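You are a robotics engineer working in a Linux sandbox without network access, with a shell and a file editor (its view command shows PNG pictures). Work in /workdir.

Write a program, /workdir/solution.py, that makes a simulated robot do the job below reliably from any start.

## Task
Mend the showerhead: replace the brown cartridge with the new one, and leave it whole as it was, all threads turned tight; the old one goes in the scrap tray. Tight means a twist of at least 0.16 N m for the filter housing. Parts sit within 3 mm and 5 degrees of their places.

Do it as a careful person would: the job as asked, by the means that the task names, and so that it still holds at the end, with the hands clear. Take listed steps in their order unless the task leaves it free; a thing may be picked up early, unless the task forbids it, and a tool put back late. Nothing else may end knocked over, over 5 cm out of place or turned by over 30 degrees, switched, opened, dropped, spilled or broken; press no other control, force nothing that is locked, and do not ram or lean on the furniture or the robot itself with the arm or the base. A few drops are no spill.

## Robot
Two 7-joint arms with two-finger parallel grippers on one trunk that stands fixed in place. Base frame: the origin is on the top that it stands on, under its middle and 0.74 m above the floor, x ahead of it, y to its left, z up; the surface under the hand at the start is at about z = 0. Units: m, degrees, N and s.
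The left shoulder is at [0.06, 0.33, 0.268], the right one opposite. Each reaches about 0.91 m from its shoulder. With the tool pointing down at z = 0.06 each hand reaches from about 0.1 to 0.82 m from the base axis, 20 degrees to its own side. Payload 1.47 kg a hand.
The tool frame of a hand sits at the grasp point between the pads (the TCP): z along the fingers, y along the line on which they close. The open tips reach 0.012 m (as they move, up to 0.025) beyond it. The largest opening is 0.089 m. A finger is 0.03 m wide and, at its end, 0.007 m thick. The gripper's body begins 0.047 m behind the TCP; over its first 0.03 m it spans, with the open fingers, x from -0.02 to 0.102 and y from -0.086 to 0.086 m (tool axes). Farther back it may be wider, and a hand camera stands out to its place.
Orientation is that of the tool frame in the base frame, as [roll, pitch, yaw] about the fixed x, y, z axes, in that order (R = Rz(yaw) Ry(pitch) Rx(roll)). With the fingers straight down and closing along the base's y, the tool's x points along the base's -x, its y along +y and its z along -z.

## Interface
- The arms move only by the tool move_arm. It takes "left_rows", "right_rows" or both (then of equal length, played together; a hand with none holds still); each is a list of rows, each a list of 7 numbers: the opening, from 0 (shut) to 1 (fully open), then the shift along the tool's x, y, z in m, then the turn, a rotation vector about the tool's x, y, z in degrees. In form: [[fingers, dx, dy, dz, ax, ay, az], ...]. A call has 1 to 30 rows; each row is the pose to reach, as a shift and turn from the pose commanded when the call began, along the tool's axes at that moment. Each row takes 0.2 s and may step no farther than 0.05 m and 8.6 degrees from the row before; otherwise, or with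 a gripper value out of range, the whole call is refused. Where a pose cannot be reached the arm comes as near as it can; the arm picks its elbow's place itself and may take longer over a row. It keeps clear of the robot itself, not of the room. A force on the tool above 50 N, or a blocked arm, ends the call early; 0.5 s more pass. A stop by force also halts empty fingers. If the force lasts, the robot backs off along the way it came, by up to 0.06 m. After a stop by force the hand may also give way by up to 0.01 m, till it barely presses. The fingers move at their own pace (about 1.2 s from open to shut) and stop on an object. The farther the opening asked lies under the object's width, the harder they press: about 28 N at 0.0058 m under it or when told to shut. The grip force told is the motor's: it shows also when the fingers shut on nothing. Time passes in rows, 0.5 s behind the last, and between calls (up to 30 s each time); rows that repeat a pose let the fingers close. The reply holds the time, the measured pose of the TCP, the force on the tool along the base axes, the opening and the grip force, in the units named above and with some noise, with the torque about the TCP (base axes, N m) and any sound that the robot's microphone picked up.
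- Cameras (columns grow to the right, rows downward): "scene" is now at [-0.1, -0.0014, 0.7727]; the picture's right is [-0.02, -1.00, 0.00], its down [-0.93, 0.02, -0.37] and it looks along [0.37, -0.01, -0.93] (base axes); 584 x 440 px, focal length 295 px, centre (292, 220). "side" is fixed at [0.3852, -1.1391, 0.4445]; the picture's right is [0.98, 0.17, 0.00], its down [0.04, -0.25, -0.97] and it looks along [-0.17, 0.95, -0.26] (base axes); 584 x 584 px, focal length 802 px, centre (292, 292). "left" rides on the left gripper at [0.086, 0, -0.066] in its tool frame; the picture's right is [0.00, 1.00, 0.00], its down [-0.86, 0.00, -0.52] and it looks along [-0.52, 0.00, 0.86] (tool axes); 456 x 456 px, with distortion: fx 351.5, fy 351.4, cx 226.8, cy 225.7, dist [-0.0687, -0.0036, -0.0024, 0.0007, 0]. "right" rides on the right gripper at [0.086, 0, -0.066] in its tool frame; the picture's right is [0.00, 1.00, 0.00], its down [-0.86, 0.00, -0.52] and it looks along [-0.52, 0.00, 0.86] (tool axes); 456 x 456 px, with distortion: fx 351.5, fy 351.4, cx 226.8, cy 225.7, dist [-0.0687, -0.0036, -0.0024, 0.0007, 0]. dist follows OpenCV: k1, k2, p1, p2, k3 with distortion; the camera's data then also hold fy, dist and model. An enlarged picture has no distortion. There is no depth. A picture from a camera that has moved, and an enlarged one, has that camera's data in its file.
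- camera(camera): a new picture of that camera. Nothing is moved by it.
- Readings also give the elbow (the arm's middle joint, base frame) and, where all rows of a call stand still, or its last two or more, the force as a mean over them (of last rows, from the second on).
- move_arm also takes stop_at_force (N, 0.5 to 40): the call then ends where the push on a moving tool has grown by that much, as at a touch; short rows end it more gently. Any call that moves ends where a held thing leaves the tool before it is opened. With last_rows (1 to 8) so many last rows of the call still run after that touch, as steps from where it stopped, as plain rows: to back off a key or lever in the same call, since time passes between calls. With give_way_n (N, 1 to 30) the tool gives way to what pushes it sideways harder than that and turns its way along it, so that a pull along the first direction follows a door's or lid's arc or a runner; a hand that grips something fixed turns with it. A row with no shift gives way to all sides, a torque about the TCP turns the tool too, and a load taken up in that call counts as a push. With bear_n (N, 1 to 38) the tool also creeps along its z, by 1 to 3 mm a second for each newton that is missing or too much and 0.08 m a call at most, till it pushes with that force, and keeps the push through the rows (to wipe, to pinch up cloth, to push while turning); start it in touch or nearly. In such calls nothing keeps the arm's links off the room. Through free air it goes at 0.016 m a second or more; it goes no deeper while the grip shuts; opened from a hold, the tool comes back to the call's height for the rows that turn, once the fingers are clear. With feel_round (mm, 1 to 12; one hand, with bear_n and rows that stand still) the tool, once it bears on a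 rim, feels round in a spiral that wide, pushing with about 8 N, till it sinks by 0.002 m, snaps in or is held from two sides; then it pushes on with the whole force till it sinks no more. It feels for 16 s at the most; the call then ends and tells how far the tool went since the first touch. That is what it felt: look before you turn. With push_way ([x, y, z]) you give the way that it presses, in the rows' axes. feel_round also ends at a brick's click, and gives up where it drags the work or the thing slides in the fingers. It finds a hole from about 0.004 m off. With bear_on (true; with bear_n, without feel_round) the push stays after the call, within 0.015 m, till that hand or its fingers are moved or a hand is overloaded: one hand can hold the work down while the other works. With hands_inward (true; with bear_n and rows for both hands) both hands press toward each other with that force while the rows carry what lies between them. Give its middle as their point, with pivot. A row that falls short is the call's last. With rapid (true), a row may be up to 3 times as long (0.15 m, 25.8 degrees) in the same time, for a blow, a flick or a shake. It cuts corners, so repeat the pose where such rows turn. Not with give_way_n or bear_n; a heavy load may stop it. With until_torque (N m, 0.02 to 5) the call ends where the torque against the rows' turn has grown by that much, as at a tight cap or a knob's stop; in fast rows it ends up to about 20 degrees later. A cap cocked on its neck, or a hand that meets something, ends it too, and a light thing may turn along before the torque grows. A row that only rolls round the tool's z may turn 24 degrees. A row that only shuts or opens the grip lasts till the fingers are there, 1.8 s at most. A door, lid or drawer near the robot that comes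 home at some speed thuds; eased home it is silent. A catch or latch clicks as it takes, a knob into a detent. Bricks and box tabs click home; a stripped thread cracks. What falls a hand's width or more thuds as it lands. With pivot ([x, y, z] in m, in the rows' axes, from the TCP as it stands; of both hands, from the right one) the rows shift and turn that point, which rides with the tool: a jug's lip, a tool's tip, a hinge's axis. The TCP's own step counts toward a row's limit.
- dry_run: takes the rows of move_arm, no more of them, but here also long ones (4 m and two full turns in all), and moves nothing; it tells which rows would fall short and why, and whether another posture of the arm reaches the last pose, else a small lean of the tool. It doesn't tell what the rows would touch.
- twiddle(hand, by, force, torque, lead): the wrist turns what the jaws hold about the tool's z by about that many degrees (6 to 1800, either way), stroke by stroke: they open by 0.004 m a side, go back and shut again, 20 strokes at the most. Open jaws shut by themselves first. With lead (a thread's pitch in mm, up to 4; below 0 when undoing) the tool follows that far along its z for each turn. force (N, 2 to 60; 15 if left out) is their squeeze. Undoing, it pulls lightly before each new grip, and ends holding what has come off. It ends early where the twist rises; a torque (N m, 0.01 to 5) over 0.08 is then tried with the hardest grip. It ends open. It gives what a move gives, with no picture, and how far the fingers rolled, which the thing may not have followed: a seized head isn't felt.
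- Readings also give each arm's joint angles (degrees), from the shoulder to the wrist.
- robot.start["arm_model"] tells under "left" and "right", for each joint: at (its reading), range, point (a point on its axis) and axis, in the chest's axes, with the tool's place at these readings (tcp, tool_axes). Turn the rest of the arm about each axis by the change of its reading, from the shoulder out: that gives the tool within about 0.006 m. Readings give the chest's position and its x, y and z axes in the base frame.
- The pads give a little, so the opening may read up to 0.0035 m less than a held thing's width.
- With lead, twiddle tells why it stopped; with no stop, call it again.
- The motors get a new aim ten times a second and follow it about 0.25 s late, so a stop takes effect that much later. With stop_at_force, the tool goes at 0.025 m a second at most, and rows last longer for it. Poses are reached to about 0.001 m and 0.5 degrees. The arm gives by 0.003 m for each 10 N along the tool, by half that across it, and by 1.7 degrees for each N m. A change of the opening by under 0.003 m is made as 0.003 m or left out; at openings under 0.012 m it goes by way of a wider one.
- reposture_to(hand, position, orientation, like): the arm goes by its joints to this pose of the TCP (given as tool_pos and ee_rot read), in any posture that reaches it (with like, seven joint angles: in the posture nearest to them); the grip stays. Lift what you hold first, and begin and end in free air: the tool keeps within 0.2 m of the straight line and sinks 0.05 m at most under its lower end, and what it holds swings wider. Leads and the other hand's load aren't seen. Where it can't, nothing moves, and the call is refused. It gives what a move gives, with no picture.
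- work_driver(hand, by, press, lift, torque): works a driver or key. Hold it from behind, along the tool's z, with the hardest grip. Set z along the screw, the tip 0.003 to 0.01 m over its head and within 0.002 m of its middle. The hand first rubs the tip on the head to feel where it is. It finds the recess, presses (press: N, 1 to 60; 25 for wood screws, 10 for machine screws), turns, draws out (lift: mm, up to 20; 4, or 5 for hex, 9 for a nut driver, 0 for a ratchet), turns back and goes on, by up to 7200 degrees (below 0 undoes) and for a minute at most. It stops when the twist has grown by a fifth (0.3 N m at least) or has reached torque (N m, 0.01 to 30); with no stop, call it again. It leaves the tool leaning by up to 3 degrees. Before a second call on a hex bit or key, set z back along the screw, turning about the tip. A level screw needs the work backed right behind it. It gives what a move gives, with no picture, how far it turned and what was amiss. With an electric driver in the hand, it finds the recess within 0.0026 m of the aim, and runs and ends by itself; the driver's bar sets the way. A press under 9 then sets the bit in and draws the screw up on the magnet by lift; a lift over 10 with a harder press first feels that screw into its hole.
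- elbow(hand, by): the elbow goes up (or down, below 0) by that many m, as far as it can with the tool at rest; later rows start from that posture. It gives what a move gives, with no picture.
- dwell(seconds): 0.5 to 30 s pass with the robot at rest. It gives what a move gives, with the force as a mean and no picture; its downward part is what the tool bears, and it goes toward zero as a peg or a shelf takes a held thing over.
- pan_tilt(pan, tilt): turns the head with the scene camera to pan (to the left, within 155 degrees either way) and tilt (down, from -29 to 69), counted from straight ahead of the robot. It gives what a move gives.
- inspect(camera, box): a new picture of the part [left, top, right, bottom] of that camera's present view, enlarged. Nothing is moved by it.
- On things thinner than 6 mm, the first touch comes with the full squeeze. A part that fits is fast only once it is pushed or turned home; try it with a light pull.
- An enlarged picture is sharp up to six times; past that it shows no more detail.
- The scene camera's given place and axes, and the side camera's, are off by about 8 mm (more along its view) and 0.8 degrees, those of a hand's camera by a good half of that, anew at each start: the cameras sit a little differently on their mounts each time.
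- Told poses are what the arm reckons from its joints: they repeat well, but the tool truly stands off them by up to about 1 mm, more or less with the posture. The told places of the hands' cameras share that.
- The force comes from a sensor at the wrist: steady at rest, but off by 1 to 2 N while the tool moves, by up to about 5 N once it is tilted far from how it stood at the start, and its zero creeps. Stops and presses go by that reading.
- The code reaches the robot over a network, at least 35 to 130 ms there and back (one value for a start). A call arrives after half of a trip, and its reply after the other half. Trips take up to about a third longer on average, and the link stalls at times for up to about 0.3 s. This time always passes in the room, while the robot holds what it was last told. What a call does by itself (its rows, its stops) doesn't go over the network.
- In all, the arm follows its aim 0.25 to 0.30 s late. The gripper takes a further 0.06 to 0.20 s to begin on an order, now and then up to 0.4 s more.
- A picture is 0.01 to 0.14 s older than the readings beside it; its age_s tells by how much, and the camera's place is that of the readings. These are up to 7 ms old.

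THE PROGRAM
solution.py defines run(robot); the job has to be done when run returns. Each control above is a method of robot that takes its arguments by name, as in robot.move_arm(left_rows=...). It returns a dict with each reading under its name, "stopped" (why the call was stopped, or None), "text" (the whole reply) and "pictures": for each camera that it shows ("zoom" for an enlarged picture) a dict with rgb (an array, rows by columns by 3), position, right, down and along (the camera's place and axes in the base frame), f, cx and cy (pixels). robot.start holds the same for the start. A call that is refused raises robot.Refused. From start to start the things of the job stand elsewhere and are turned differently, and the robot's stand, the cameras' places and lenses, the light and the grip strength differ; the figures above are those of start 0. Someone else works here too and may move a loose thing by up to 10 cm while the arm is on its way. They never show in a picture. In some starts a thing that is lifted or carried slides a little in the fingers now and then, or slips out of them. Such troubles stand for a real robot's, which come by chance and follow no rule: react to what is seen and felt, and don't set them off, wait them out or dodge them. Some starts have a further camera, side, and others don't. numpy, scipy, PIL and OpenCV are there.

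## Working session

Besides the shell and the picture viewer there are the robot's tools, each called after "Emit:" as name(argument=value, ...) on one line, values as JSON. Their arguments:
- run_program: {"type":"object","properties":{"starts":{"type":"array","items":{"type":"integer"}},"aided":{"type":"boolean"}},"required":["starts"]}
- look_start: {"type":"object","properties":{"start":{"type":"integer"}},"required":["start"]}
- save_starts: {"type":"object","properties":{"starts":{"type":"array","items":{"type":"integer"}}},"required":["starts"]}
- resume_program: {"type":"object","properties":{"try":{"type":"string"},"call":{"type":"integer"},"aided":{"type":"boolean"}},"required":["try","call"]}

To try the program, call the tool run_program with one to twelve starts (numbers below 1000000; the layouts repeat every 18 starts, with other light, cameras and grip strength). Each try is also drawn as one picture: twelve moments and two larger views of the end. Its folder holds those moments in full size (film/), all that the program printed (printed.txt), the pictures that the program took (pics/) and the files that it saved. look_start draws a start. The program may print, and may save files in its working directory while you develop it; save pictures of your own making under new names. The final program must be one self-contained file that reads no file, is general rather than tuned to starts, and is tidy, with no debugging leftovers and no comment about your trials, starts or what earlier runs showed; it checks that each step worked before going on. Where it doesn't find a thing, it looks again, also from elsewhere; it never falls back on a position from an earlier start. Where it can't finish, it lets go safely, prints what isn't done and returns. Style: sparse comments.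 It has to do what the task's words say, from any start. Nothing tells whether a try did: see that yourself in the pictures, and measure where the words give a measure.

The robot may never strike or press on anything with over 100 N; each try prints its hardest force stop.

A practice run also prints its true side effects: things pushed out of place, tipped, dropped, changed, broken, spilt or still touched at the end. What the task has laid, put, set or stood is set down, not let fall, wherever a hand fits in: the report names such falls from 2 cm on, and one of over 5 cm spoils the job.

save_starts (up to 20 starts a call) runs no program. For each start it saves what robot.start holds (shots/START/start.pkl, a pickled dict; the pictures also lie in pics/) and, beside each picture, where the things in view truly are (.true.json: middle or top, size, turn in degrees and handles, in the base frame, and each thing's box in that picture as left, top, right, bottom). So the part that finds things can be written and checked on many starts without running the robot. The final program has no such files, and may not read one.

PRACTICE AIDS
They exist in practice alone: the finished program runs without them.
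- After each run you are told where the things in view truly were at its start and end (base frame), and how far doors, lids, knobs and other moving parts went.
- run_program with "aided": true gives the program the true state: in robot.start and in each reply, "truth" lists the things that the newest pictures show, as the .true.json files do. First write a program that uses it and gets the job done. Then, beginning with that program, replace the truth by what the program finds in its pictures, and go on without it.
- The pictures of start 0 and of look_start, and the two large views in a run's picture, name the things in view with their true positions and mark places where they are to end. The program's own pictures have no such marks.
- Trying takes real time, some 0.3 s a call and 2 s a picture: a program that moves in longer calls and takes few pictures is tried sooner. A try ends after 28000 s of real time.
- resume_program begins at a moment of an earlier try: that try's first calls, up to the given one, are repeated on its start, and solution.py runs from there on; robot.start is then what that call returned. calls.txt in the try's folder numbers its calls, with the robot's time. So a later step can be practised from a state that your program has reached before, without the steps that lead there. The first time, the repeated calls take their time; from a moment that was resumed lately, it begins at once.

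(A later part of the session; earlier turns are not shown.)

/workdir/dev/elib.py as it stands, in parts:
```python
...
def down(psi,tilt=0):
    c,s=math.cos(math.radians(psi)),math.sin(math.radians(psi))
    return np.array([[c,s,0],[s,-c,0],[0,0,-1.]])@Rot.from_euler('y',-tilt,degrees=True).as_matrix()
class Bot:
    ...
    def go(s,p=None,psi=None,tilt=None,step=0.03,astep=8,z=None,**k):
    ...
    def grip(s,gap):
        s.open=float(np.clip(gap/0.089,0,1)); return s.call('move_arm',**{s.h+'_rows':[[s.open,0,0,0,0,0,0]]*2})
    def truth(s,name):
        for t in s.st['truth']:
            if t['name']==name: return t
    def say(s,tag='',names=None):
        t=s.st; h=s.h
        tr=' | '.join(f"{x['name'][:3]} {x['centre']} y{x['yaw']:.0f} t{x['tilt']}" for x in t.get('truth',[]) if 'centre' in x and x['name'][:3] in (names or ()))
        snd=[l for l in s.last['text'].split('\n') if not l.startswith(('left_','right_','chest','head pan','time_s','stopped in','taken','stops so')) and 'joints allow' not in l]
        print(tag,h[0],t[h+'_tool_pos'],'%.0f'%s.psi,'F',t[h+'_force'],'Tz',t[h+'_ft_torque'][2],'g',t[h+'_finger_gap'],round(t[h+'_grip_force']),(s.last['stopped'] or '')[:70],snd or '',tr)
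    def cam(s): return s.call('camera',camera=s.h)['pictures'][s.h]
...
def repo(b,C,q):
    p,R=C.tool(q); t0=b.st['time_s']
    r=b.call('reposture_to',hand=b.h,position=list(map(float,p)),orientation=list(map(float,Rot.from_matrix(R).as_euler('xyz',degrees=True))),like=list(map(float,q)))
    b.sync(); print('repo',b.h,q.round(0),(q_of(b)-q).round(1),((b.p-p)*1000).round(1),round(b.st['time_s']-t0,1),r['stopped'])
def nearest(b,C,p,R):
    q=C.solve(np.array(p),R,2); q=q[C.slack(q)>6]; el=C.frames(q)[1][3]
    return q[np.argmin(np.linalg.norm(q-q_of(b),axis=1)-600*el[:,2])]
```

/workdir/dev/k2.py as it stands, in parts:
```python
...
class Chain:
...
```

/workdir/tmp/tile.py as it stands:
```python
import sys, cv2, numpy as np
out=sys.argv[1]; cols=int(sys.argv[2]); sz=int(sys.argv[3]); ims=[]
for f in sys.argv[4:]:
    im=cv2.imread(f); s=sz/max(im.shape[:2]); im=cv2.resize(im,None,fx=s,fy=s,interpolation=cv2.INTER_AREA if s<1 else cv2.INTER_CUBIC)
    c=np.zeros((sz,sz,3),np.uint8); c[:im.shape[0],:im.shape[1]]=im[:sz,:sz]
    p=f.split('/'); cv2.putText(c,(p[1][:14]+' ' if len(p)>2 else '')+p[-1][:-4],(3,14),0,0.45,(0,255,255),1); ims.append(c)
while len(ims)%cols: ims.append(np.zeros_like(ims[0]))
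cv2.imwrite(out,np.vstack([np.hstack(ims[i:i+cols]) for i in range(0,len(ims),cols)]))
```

View /workdir/tmp/t.png

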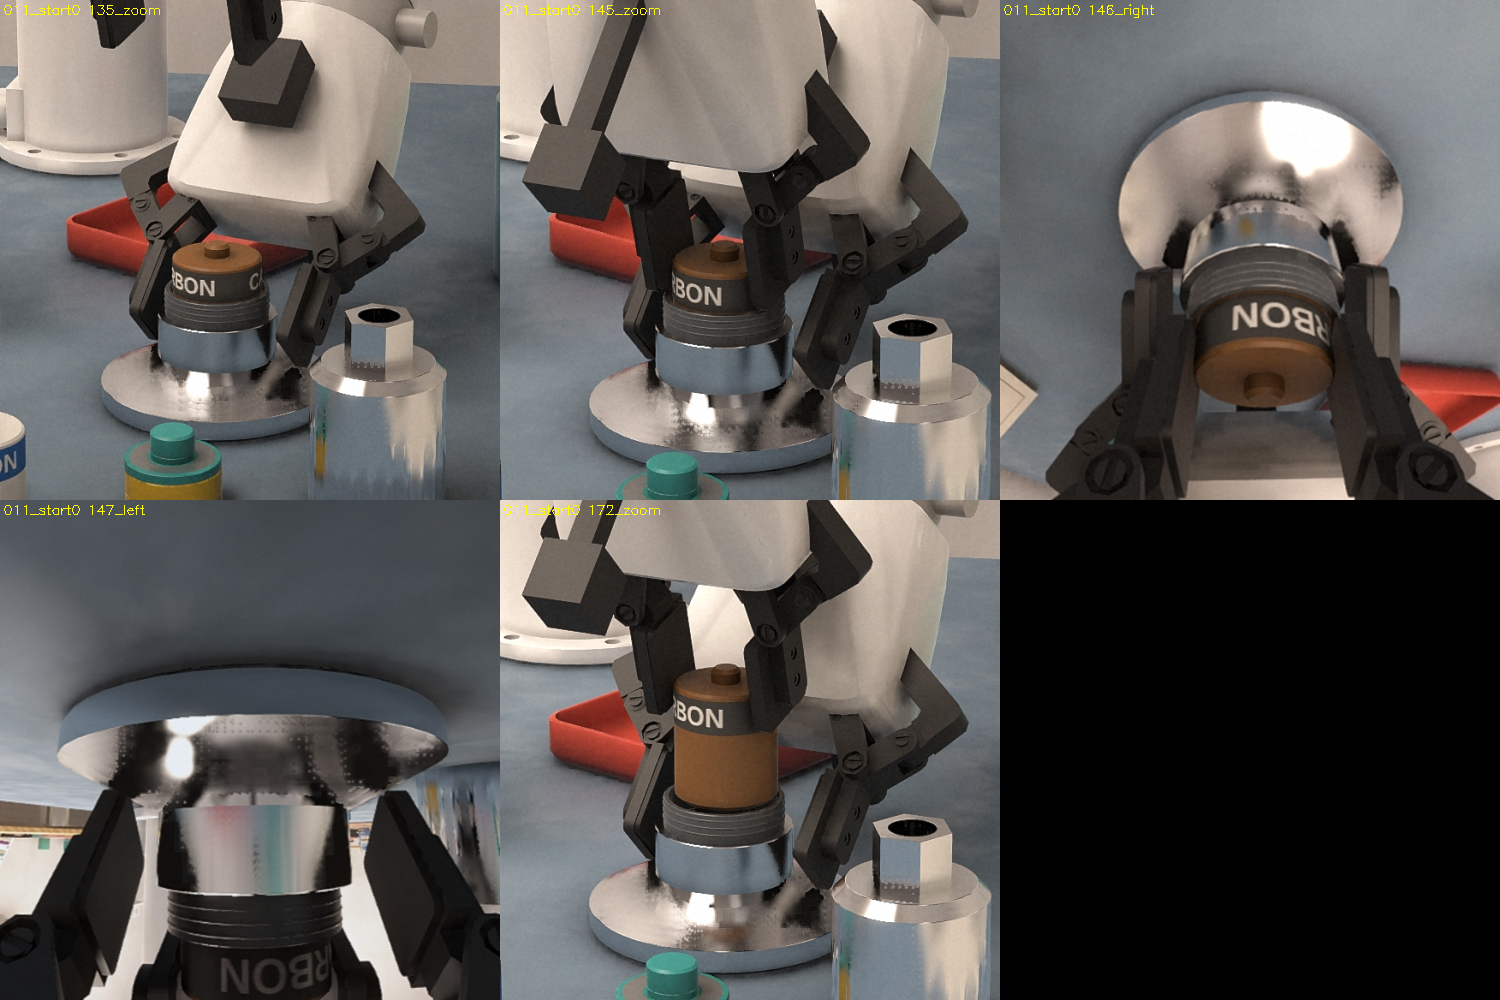

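```bash
cd /workdir; cat > dev/e9.py <<'E'
LIM=[[-175.0, 175.0], [-116.0, 118.0], [-175.0, 175.0], [-3.0, 181.0], [-175.0, 175.0], [-95.0, 178.0], [-175.0, 175.0]]
def run(robot):
    st=dict(robot.start); st.update(robot.dwell(seconds=0.5))
    b=Bot(robot,'left',st); a=Bot(robot,'right',b.st); c=np.array([0.2075,-0.071]); N=('spr','bro'); CL=Chain('left',LIM)
    a.go(a.p+[0,0,0.004]); p=a.p.copy()
    for off in(0.001,0.002,0.003,0.004):
        a.go(p+[off,0,0]); a.go(a.p-[0,0,0.012],step=0.001,stop_at_force=9); a.say('off%g'%off,N); a.go(z=p[2])
    a.go(z=0.16); a.go([0.28,-0.4,0.16],252,0); a.go(z=0.05,step=0.004,stop_at_force=3); a.grip(0.07); a.go(z=0.3)
    b.go(b.p+[0.003,0.009,0.02],step=0.005); b.go(z=0.2); repo(b,CL,nearest(b,CL,[0.2,-0.05,0.2],down(360))); b.psi=360; b.grip(0.06)
    b.go([*c,0.12],360); b.cam(); robot.inspect(camera='left',box=[130,120,330,320]); b.go(z=0.15)
    n=[0.134,-0.234]; b.go([*n,0.15],400); b.cam(); b.go(z=0.058,step=0.01); b.grip(0); b.say('grip',('new',)); b.go(z=0.13,step=0.01); b.cam()
    b.go([*(c+[0.0015,0]),0.13],360); b.go(z=0.118); b.cam(); b.say('over',('spr','new'))
    for i in range(5): b.go(b.p-[0,0,0.008],step=0.002,stop_at_force=15); b.say('in',('spr','new'))
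    b.grip(0.06); b.go(z=0.13); b.cam(); b.say('done',('spr','new'))
    c=np.array(b.truth('spray head')['centre'][:2])
    b.go([0.209,-0.19,0.13],380); b.cam(); b.go(z=0.027,step=0.01); b.grip(0.038); b.go(z=0.12,step=0.01); b.go([*c,0.12],360); b.cam(); N=('spr','vit','str')
    for off in(0.004,0.003,0.002,0.001):
        b.go([*(c+[off,0]),0.11]); b.go(z=0.096,step=0.001,stop_at_force=3); b.say('off%g'%off,N); b.go(z=0.11)
    b.go([*c,0.11]);  b.go(z=0.096,step=0.001,stop_at_force=3); b.grip(0.06); b.go(z=0.17); b.cam(); b.say('done',N); b.grip(0.08)
E
cat dev/elib.py dev/k2.py dev/e9.py > solution.py; tail -1 runs/011_start0/calls.txt
```

```text
143 207.9 s inspect
```

Emit:
resume_program(try="011_start0", call=143, aided=true)

```text
start 0: the program ran to its end; ended at 291 s after 69 calls; force stops 0; side effects: sf strainer on the floor; sf spent was dropped, not set down; picture: runs/012_start0/film.png
truly, at the start (base frame, m): spray head middle [0.208, -0.071, 0.028], turned -42.0 degrees; new cartridge middle [0.134, -0.234, 0.027], turned -86.0 degrees; filter housing middle [0.208, -0.071, 0.088], turned -42.0 degrees; scrap tray top [0.171, 0.155, 0.004], turned -120.0 degrees; leaflet middle [0.475, -0.182, 0.133], turned -101.0 degrees; pen pot middle [0.365, 0.13, 0.05], turned -97.0 degrees
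truly, at the end (base frame, m): spray head middle [0.208, -0.071, 0.028], turned 32.0 degrees; new cartridge middle [0.217, -0.069, 0.072], turned -111.0 degrees; vitamin cartridge middle [0.049, -0.08, 0.012], turned 19.0 degrees; strainer middle [-0.297, -0.09, -0.732], turned -168.0 degrees; filter housing middle [0.294, -0.18, 0.044], turned -43.0 degrees; brown cartridge middle [0.27, -0.242, 0.027], turned 34.0 degrees; scrap tray top [0.171, 0.155, 0.004], turned -120.0 degrees; scrap tray middle [0.171, 0.155, 0.011], turned -120.0 degrees; pen pot middle [0.365, 0.13, 0.05], turned -97.0 degrees; leaflet middle [0.475, -0.182, 0.133], turned -101.0 degrees
173] 360 F [-0.1, 0.4, -0.3] Tz 0.01 g 0.0406 27   spr [0.208, -0.071, 0.028] y32 t0 | new [0.195, -0.071, 0.086] y-123 t0
in l [0.2098, -0.0721, 0.1143] 360 F [-0.3, 3.4, 10.0] Tz -0.04 g 0.0406 27   spr [0.208, -0.071, 0.028] y32 t0 | new [0.195, -0.072, 0.083] y-123 t0
in l [0.209, -0.0721, 0.1142] 360 F [-0.2, 0.5, 1.0] Tz 0.0 g 0.0406 28 stopped in row 5 (left hand): the force on the tool changed by as much  spr [0.208, -0.071, 0.028] y32 t0 | new [0.195, -0.072, 0.083] y-123 t0
in l [0.2098, -0.0716, 0.1142] 360 F [0.2, 0.5, 1.2] Tz 0.0 g 0.0406 28 stopped in row 5 (left hand): the force on the tool changed by as much  spr [0.208, -0.071, 0.028] y32 t0 | new [0.195, -0.072, 0.083] y-123 t1
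in l [0.2095, -0.0713, 0.1143] 360 F [-0.5, 0.5, 1.0] Tz -0.01 g 0.0406 28 stopped in row 5 (left hand): the force on the tool changed by as much  spr [0.208, -0.071, 0.028] y32 t0 | new [0.195, -0.071, 0.083] y-123 t0
in l [0.2099, -0.0714, 0.1143] 360 F [-0.3, 0.8, 1.6] Tz 0.0 g 0.0406 27 stopped in row 4 (left hand): the force on the tool changed by as much  spr [0.208, -0.071, 0.028] y32 t0 | new [0.195, -0.071, 0.083] y-123 t0
done l [0.2085, -0.0705, 0.1294] 360 F [0.1, 0.4, 0.3] Tz 0.0 g 0.0595 0   spr [0.208, -0.071, 0.028] y32 t0 | new [0.217, -0.071, 0.072] y-108 t62
off0.004 l [0.2101, -0.0705, 0.1191] 360 F [-0.1, 0.4, 2.5] Tz 0.01 g 0.0419 16 stopped in row 2 (left hand): the force on the tool changed by as much  spr [0.208, -0.071, 0.028] y32 t0 | vit [0.209, -0.071, 0.107] y3 t9 | str [0.207, -0.071, 0.121] y3 t9
off0.003 l [0.2119, -0.0755, 0.1198] 360 F [-0.4, 0.6, 1.7] Tz 0.01 g 0.0419 16 stopped in row 3 (left hand): the force on the tool changed by as much  spr [0.208, -0.071, 0.028] y32 t0 | vit [0.211, -0.076, 0.108] y3 t8 | str [0.209, -0.076, 0.121] y4 t8
off0.002 l [0.2105, -0.074, 0.1183] 360 F [-0.5, 0.5, 0.6] Tz 0.01 g 0.0419 16 stopped in row 3 (left hand): the force on the tool changed by as much  spr [0.208, -0.071, 0.028] y32 t0 | vit [0.209, -0.074, 0.106] y4 t12 | str [0.207, -0.074, 0.12] y4 t12
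off0.001 l [0.2089, -0.0724, 0.1156] 360 F [-1.2, -0.1, 1.9] Tz 0.01 g 0.0416 16 stopped in row 2 (left hand): the force on the tool changed by as much  spr [0.208, -0.071, 0.028] y32 t0 | vit [0.206, -0.073, 0.104] y6 t19 | str [0.202, -0.073, 0.117] y6 t19
done l [0.2067, -0.0727, 0.1697] 360 F [-0.1, 0.3, 0.3] Tz 0.0 g 0.0595 0   spr [0.208, -0.071, 0.028] y32 t0 | vit [0.049, -0.08, 0.012] y19 t0 | str [-0.297, -0.09, -0.732] y-168 t0
```

```bash
cd /workdir; d=$(ls -d runs/* | tail -1); echo $d; head -9 $d/printed.txt | cut -c1-240; tail -1 $d/calls.txt; rm tmp/t.png; python3 tmp/tile.py tmp/t.png 5 380 $(ls $d/pics/*.png | grep -v -e /000_ -e _side -e _scene | tail -10)
```

```text
runs/012_start0
off0.001 r [0.2064, -0.0762, 0.1141] 252 F [0.2, 0.1, -0.6] Tz 0.05 g 0.0416 28 stopped in row 9 (right hand): the force on the tool changed by as muc  spr [0.207, -0.07, 0.028] y31 t0 | bro [0.208, -0.07, 0.08] y31 t0
off0.002 r [0.2073, -0.0772, 0.1149] 252 F [0.3, 0.1, -0.4] Tz 0.03 g 0.0416 28 stopped in row 10 (right hand): the force on the tool changed by as mu  spr [0.208, -0.071, 0.028] y32 t0 | bro [0.209, -0.071, 0.081] y31 t0
off0.003 r [0.2107, -0.0761, 0.117] 252 F [0.8, 0.2, -0.6] Tz 0.03 g 0.0416 28 stopped in row 9 (right hand): the force on the tool changed by as muc  spr [0.208, -0.071, 0.028] y32 t0 | bro [0.213, -0.07, 0.083] y31 t0
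off0.004 r [0.2082, -0.0774, 0.1154] 252 F [0.2, 0.1, -0.8] Tz 0.05 g 0.0416 28 stopped in row 9 (right hand): the force on the tool changed by as muc  spr [0.208, -0.071, 0.028] y32 t0 | bro [0.21, -0.071, 0.082] y31 t0
repo left [ 30. -13.  38. 133.  10.  58.  62.] [-2.5 -0.5  2.4 -0.   0.7  0.2 -0.6] [-0.1  0.1 -0.2] 2.1 None
grip l [0.1414, -0.2199, 0.0581] 397 F [0.0, 0.2, 0.6] Tz 0.0 g 0.0406 28   new [0.13, -0.228, 0.027] y-86 t0
over l [0.2092, -0.0713, 0.1173] 360 F [-0.1, 0.4, -0.3] Tz 0.01 g 0.0406 27   spr [0.208, -0.071, 0.028] y32 t0 | new [0.195, -0.071, 0.086] y-123 t0
in l [0.2098, -0.0721, 0.1143] 360 F [-0.3, 3.4, 10.0] Tz -0.04 g 0.0406 27   spr [0.208, -0.071, 0.028] y32 t0 | new [0.195, -0.072, 0.083] y-123 t0
in l [0.209, -0.0721, 0.1142] 360 F [-0.2, 0.5, 1.0] Tz 0.0 g 0.0406 28 stopped in row 5 (left hand): the force on the tool changed by as much  spr [0.208, -0.071, 0.028] y32 t0 | new [0.195, -0.072, 0.083] y-123 t0
212 290.6 s move_arm
```

View /workdir/tmp/t.png

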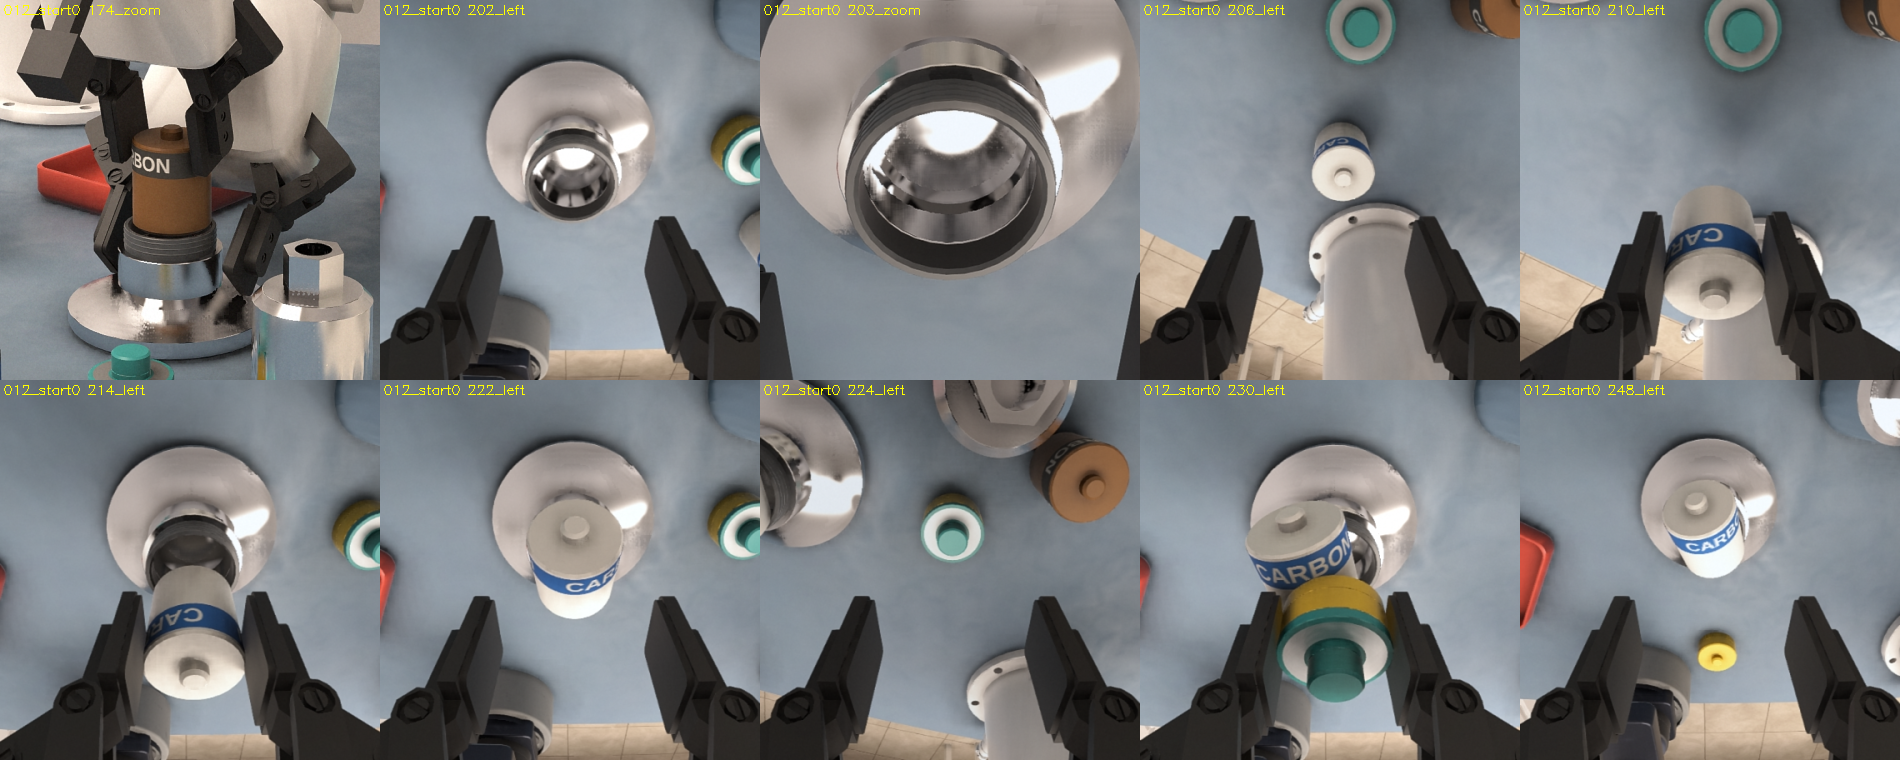

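```bash
cd /workdir && ls && ls dev tmp runs && cat dev/elib.py && cat dev/k2.py
```

```text
dev
pics
runs
shots
solution.py
start0
tmp
dev:
e1.py
e2.py
e3.py
e4.py
e5.py
e6.py
e7.py
e8.py
e9.py
elib.py
k2.py
kin.py
lay.py

runs:
002_start0
003_start0
004_start0
005_start13
005_start4
006_start0
007_start0
008_start0
009_start0
010_start0
011_start0
012_start0

tmp:
gen.py
h.py
m_scene_0.png
m_scene_1.png
m_scene_2.png
m_side_0.png
m_side_1.png
m_side_2.png
mont.py
ortho.py
ov.py
q.py
t.png
t.py
tile.py
import numpy as np, pickle, math
from scipy.spatial.transform import Rotation as Rot
np.set_printoptions(precision=4, suppress=True, linewidth=160)
def down(psi,tilt=0):
    c,s=math.cos(math.radians(psi)),math.sin(math.radians(psi))
    return np.array([[c,s,0],[s,-c,0],[0,0,-1.]])@Rot.from_euler('y',-tilt,degrees=True).as_matrix()
class Bot:
    def __init__(s,robot,h='left',st=None):
        s.r=robot; s.st=dict(robot.start) if st is None else st; s.h=h; s.open=min(1,s.st[h+'_finger_gap']/0.089) if s.st[h+'_grip_force']<5 else 0
        s.sync(); s.last=s.st
    def sync(s):
        s.p,s.R=s.pose(); y=s.R[:,1]; s.psi=(math.degrees(math.atan2(y[0],-y[1])))%360; s.tilt=round(math.degrees(math.asin(-s.R[2,0])))
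    def call(s,name,**k):
        r=getattr(s.r,name)(**k); s.st.update(r); s.last=r; return r
    def pose(s): return np.array(s.st[s.h+'_tool_pos']),Rot.from_euler('xyz',s.st[s.h+'_ee_rot'],degrees=True).as_matrix()
    def F(s): return np.array(s.st[s.h+'_force'])
    def row(s,a,R): return [s.open,*map(float,s.R.T@(a-s.p)),*map(float,Rot.from_matrix(s.R.T@R).as_rotvec(degrees=True))]
    def dry(s,p,psi,tilt=0): return s.r.dry_run(**{s.h+'_rows':[s.row(np.array(p),down(psi,tilt))]})['text']
    def go(s,p=None,psi=None,tilt=None,step=0.03,astep=8,z=None,**k):
        p=s.p.copy() if p is None else np.array(p,float); psi=s.psi if psi is None else psi; tilt=s.tilt if tilt is None else tilt
        if z is not None: p[2]=z
        n=max(1,int(np.ceil(max(np.linalg.norm(p-s.p)/step,math.hypot(psi-s.psi,tilt-s.tilt)/astep))))
        W=[(s.p+(p-s.p)*i/n,s.psi+(psi-s.psi)*i/n,s.tilt+(tilt-s.tilt)*i/n) for i in range(1,n+1)]
        for j in range(0,n,20):
            w=W[j:j+20]
            r=s.call('move_arm',**{s.h+'_rows':[s.row(a,down(b,t)) for a,b,t in w]},**k)
            if r['stopped'] or 'short' in r['text']:
                o=s.psi; s.sync(); s.psi+=360*round((o-s.psi)/360); return r
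            s.p,s.psi,s.tilt=w[-1]; s.R=down(s.psi,s.tilt)
        return r
    def grip(s,gap):
        s.open=float(np.clip(gap/0.089,0,1)); return s.call('move_arm',**{s.h+'_rows':[[s.open,0,0,0,0,0,0]]*2})
    def truth(s,name):
        for t in s.st['truth']:
            if t['name']==name: return t
    def say(s,tag='',names=None):
        t=s.st; h=s.h
        tr=' | '.join(f"{x['name'][:3]} {x['centre']} y{x['yaw']:.0f} t{x['tilt']}" for x in t.get('truth',[]) if 'centre' in x and x['name'][:3] in (names or ()))
        snd=[l for l in s.last['text'].split('\n') if not l.startswith(('left_','right_','chest','head pan','time_s','stopped in','taken','stops so')) and 'joints allow' not in l]
        print(tag,h[0],t[h+'_tool_pos'],'%.0f'%s.psi,'F',t[h+'_force'],'Tz',t[h+'_ft_torque'][2],'g',t[h+'_finger_gap'],round(t[h+'_grip_force']),(s.last['stopped'] or '')[:70],snd or '',tr)
    def cam(s): return s.call('camera',camera=s.h)['pictures'][s.h]
    def zoom(s,cam,p,half):
        c=s.r.start['pictures'][cam] if cam=='side' and cam in s.r.start.get('pictures',{}) else s.call('camera',camera=cam)['pictures'][cam]
        d=np.array(p)-c['position']; z=d@c['along']; u=c['cx']+c['f']*(d@c['right'])/z; v=c['cy']+c['f']*(d@c['down'])/z; w=half*c['f']/z
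        H,W=c['rgb'].shape[:2]
        return s.call('inspect',camera=cam,box=[int(max(0,u-w)),int(max(0,v-w)),int(min(W,u+w)),int(min(H,v+w))])
    def press(s,f,n=3):
        for i in range(n):
            F=s.F(); s.go(s.p+np.array([F[0]*0.00012,F[1]*0.00012,np.clip((F[2]-f)*0.00025,-0.003,0.003)]))
def q_of(b): return np.array(b.st[b.h+'_joint angles'])
def repo(b,C,q):
    p,R=C.tool(q); t0=b.st['time_s']
    r=b.call('reposture_to',hand=b.h,position=list(map(float,p)),orientation=list(map(float,Rot.from_matrix(R).as_euler('xyz',degrees=True))),like=list(map(float,q)))
    b.sync(); print('repo',b.h,q.round(0),(q_of(b)-q).round(1),((b.p-p)*1000).round(1),round(b.st['time_s']-t0,1),r['stopped'])
def nearest(b,C,p,R):
    q=C.solve(np.array(p),R,2); q=q[C.slack(q)>6]; el=C.frames(q)[1][3]
    return q[np.argmin(np.linalg.norm(q-q_of(b),axis=1)-600*el[:,2])]
import numpy as np, math
def spin(axis, deg):
    a = np.radians(np.asarray(deg, float))
    i, j = (axis + 1) % 3, (axis + 2) % 3
    R = np.zeros(a.shape + (3, 3))
    R[..., axis, axis] = 1
    R[..., i, i] = R[..., j, j] = np.cos(a)
    R[..., j, i] = np.sin(a)
    R[..., i, j] = -R[..., j, i]
    return R
def apply(R, v): return (R @ np.asarray(v, float)[..., None])[..., 0]
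def flip(R): return np.swapaxes(R, -1, -2)
def unit(v): return v / np.maximum(np.linalg.norm(v, axis=-1, keepdims=True), 1e-9)
def wrap(a): return (a + 180) % 360 - 180
UPPER, FORE, WRIST = np.array([0.0525, 0, 0.293]), np.array([-0.0775, 0, 0.3425]), np.array([-0.076, 0, 0.2468])
TOOL = np.diag([-1.0, -1, 1])
class Chain:
    def __init__(self, side, limits):
        self.sign = -1 if side == 'left' else 1
        self.shoulder = np.array([0.06, -0.33 * self.sign, 0.268]); self.limits = np.array(limits)
    def frames(self, q):
        R, o, Rs, os = np.eye(3), self.shoulder + np.zeros(q.shape[:-1] + (3,)), [], []
        for i in range(7):
            o = o + apply(R, {3: UPPER, 4: FORE, 6: WRIST}.get(i, np.zeros(3)))
            R = R @ (spin(1, q[..., i]) if i % 2 else spin(2, self.sign * q[..., i]))
            Rs.append(R); os.append(o)
        return Rs, os
    def tool(self, q):
        Rs, os = self.frames(q); return os[6], Rs[6] @ TOOL
    def solve(self, p, R, step=4):
        q7 = np.arange(-168, 169, step, dtype=float)
        R6 = (R @ TOOL)[..., None, :, :] @ spin(2, -self.sign * q7)
        d = np.asarray(p)[..., None, :] - apply(R6, WRIST) - self.shoulder
        lu, lf = np.linalg.norm(UPPER), np.linalg.norm(FORE)
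        with np.errstate(invalid='ignore', divide='ignore'):
            q4 = np.degrees(np.arccos(((d * d).sum(-1) - lu ** 2 - lf ** 2) / (2 * lu * lf)) + math.atan2(UPPER[0], UPPER[2]) - math.atan2(FORE[0], FORE[2]))
            Ry = spin(1, q4); e1 = unit(UPPER + apply(Ry, FORE)); e2 = e1 * 0 + [0, 1, 0]; e3 = np.cross(e1, e2)
            E1, a6 = unit(d), R6[..., 1]; k = (E1 * a6).sum(-1); n1 = unit(a6 - k[..., None] * E1)
            phi = np.arccos(-(Ry[..., 2] * e1).sum(-1) * k / ((Ry[..., 2] * e3).sum(-1) * np.sqrt(1 - k * k)))[..., None]
        out = []
        for way in (1, -1):
            E3 = np.cos(phi) * n1 + way * np.sin(phi) * np.cross(E1, n1)
            Rs = np.stack([E1, np.cross(E3, E1), E3], -1) @ np.stack([e1, e2, e3], -2)
            M = flip(Rs @ Ry) @ R6
            for lean in (1, -1):
                q = np.degrees([self.sign * np.arctan2(lean * Rs[..., 1, 2], lean * Rs[..., 0, 2]), lean * np.arccos(np.clip(Rs[..., 2, 2], -1, 1)),
                                self.sign * np.arctan2(lean * Rs[..., 2, 1], -lean * Rs[..., 2, 0]), np.radians(q4),
                                self.sign * np.arctan2(-M[..., 0, 1], M[..., 1, 1]), np.arctan2(-M[..., 2, 0], M[..., 2, 2]), np.radians(q7 + 0 * q4)])
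                out.append(np.moveaxis(q, 0, -1))
        return np.concatenate(out, -2)
    def slack(self, q): return np.minimum(q - self.limits[:, 0], self.limits[:, 1] - q).min(-1)
    def follow(self, q, p, R, rounds=4):
        for _ in range(rounds):
            Rs, os = self.frames(q)
            axes = np.stack([Rs[i][..., 1] if i % 2 else self.sign * Rs[i][..., 2] for i in range(7)], -2)
            J = flip(np.concatenate([np.cross(axes, os[6][..., None, :] - np.stack(os, -2)), axes], -1))
            err = np.concatenate([p - os[6], 0.5 * np.cross(flip(Rs[6] @ TOOL), flip(R)).sum(-2)], -1)
            q = q + np.degrees(apply(flip(J), np.linalg.solve(J @ flip(J) + 1e-5 * np.eye(6), err[..., None])[..., 0]))
        return q
```

```bash
cd /workdir && cat dev/lay.py dev/kin.py; ls shots/0 shots/0/pics; cat shots/0/pics/*scene.true.json | head -100
```

```text
LAY= {0: {'spray head': [0.208, -0.071], 'new cartridge': [0.134, -0.234], 'scrap tray': [0.171, 0.155]}, 1: {'spray head': [0.159, -0.202], 'new cartridge': [0.246, -0.527], 'scrap tray': [0.171, 0.067]}, 2: {'spray head': [0.155, 0.225], 'new cartridge': [0.247, 0.025], 'scrap tray': [0.226, 0.478]}, 3: {'spray head': [0.109, -0.151], 'new cartridge': [0.254, -0.403], 'scrap tray': [0.211, 0.051]}, 4: {'spray head': [0.198, 0.268], 'new cartridge': [0.098, 0.121], 'scrap tray': [0.095, 0.516]}, 5: {'spray head': [0.049, 0.172], 'new cartridge': [0.154, 0.02], 'scrap tray': [0.29, 0.368]}, 6: {'spray head': [0.181, -0.111], 'new cartridge': [0.183, -0.36], 'scrap tray': [0.125, 0.106]}, 7: {'spray head': [0.128, 0.04], 'new cartridge': [0.046, 0.152], 'scrap tray': [0.079, -0.189]}, 8: {'spray head': [0.112, 0.174], 'new cartridge': [0.105, -0.004], 'scrap tray': [0.267, 0.385]}, 9: {'spray head': [0.157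, -0.002], 'new cartridge': [0.073, 0.169], 'scrap tray': [0.034, -0.188]}, 10: {'spray head': [0.187, 0.247], 'new cartridge': [0.276, 0.002], 'scrap tray': [0.21, 0.478]}, 11: {'spray head': [0.161, -0.027], 'new cartridge': [0.182, -0.245], 'scrap tray': [0.227, 0.148]}, 12: {'spray head': [0.123, 0.178], 'new cartridge': [0.248, 0.201], 'scrap tray': [0.204, 0.461]}, 13: {'spray head': [0.195, -0.346], 'new cartridge': [0.2, -0.459], 'scrap tray': [0.136, -0.121]}, 14: {'spray head': [0.207, 0.291], 'new cartridge': [0.241, 0.042], 'scrap tray': [0.109, 0.541]}, 15: {'spray head': [0.169, 0.213], 'new cartridge': [0.177, -0.042], 'scrap tray': [0.103, 0.554]}, 16: {'spray head': [0.214, 0.213], 'new cartridge': [0.158, -0.033], 'scrap tray': [0.181, 0.484]}, 17: {'spray head': [0.079, 0.144], 'new cartridge': [0.216, 0.087], 'scrap tray': [0.219, 0.329]}}
import numpy as np, math
from scipy.spatial.transform import Rotation as Rot
def rot(axis, deg):
    x,y,z=axis; a=math.radians(deg); K=np.array([[0,-z,y],[z,0,-x],[-y,x,0]])
    return np.eye(3)+math.sin(a)*K+(1-math.cos(a))*K@K
class Kin:
    def __init__(s,m,chest):
        P=np.array(m['point'])+chest; A=np.array(m['axis']); A/=np.linalg.norm(A,axis=1)[:,None]; t=np.array(m['tcp'])+chest; T=np.array(m['tool_axes']).T
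        for i in range(7):
            R=rot(A[i],-m['at'][i]); o=P[i].copy()
            P[i+1:]=(P[i+1:]-o)@R.T+o; A[i+1:]=A[i+1:]@R.T; t=R@(t-o)+o; T=R@T
        s.P,s.A,s.t,s.T=P,A,t,T; s.lim=np.array(m['range']); s.sh=P[0]
    def frames(s,q):
        R=np.eye(3); o=np.zeros(3); out=[]
        for i in range(7):
            Ri=rot(s.A[i],q[i]); o=R@(s.P[i]-Ri@s.P[i])+o; R=R@Ri; out.append((R,o))
        return out
    def fk(s,q):
        R,o=s.frames(q)[-1]; return R@s.t+o,R@s.T
# link, a, b, radius; zero posture, from the shoulder
CAPS=[(0,(0,0,0),(0,0.07,0),0.048),
(1,(0,0.075,0),(0,0.075,0.11),0.05),(1,(0,0.07,0.12),(0,0,0.12),0.048),(1,(0,0,0.12),(0,0,0.22),0.048),
(2,(0,0,0.22),(0.0525,0,0.293),0.048),(2,(0.0525,0,0.293),(0.0525,-0.08,0.293),0.047),
(3,(0.0525,-0.08,0.293),(-0.025,-0.08,0.39),0.045),(3,(-0.025,-0.08,0.39),(-0.025,0,0.40),0.045),
(4,(-0.025,0,0.40),(-0.025,0,0.53),0.044),(4,(-0.025,0,0.53),(-0.025,0.04,0.6355),0.04),(5,(-0.025,0,0.6355),(-0.101,0,0.6355),0.042),(5,(-0.101,0,0.62),(-0.101,0,0.73),0.04)]
HAND=[((0,-0.012,-0.13),(0,-0.012,-0.08),0.038),((0,0.012,-0.13),(0,0.012,-0.08),0.038),((0.09,0,-0.07),(0.04,0,-0.11),0.018),((-0.052,0,-0.1),(-0.052,0,-0.125),0.015),
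((0,0.07,-0.06),(0,0.05,-0.09),0.016),((0,-0.07,-0.06),(0,-0.05,-0.09),0.016),((0,0.052,0),(0,0.055,-0.05),0.016),((0,-0.052,0),(0,-0.055,-0.05),0.016)]
FIX=[((0.06,0.33,0),(0.06,0.33,0.268),0.047),((0.06,-0.33,0),(0.06,-0.33,0.268),0.047),((0,0,0.02),(0,0,0.04),0.048),((-0.05,0,0.1),(0.05,0,0.1),0.025),((0,0,0.1),(-0.12,0,0.72),0.018)]
shots/0:
pics
start.pkl

shots/0/pics:
000_left.json
000_left.png
000_left.true.json
000_right.json
000_right.png
000_right.true.json
000_scene.json
000_scene.png
000_scene.true.json
000_side.json
000_side.png
000_side.true.json
{"time_s": 0.0, "things": [{"name": "spray head", "centre": [0.208, -0.071, 0.028], "size": [0.11, 0.11, 0.056], "yaw": -42.0, "tilt": 0, "foot_top_z": [0.0, 0.056], "box": [291, 199, 330, 234]}, {"name": "new cartridge", "centre": [0.134, -0.234, 0.027], "size": [0.042, 0.042, 0.054], "yaw": -86.0, "tilt": 0, "foot_top_z": [0.0, 0.054], "box": [364, 227, 384, 247]}, {"name": "filter housing", "centre": [0.208, -0.071, 0.088], "size": [0.058, 0.057, 0.087], "yaw": -42.0, "tilt": 0, "foot_top_z": [0.044, 0.131], "box": [301, 190, 324, 220]}, {"name": "scrap tray", "top": [0.171, 0.155, 0.004], "size": [0.136, 0.096], "yaw": -120.0}, {"name": "leaflet", "centre": [0.475, -0.182, 0.133], "size": [0.42, 0.193, 0.265], "yaw": -101.0, "tilt": 0, "foot_top_z": [0.0, 0.265], "box": [270, 41, 450, 172]}, {"name": "pen pot", "centre": [0.365, 0.13, 0.05], "size": [0.08, 0.078, 0.1], "yaw": -97.0, "tilt": 0, "foot_top_z": [0.0, 0.1], "box": [221, 138, 254, 180]}]}
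```

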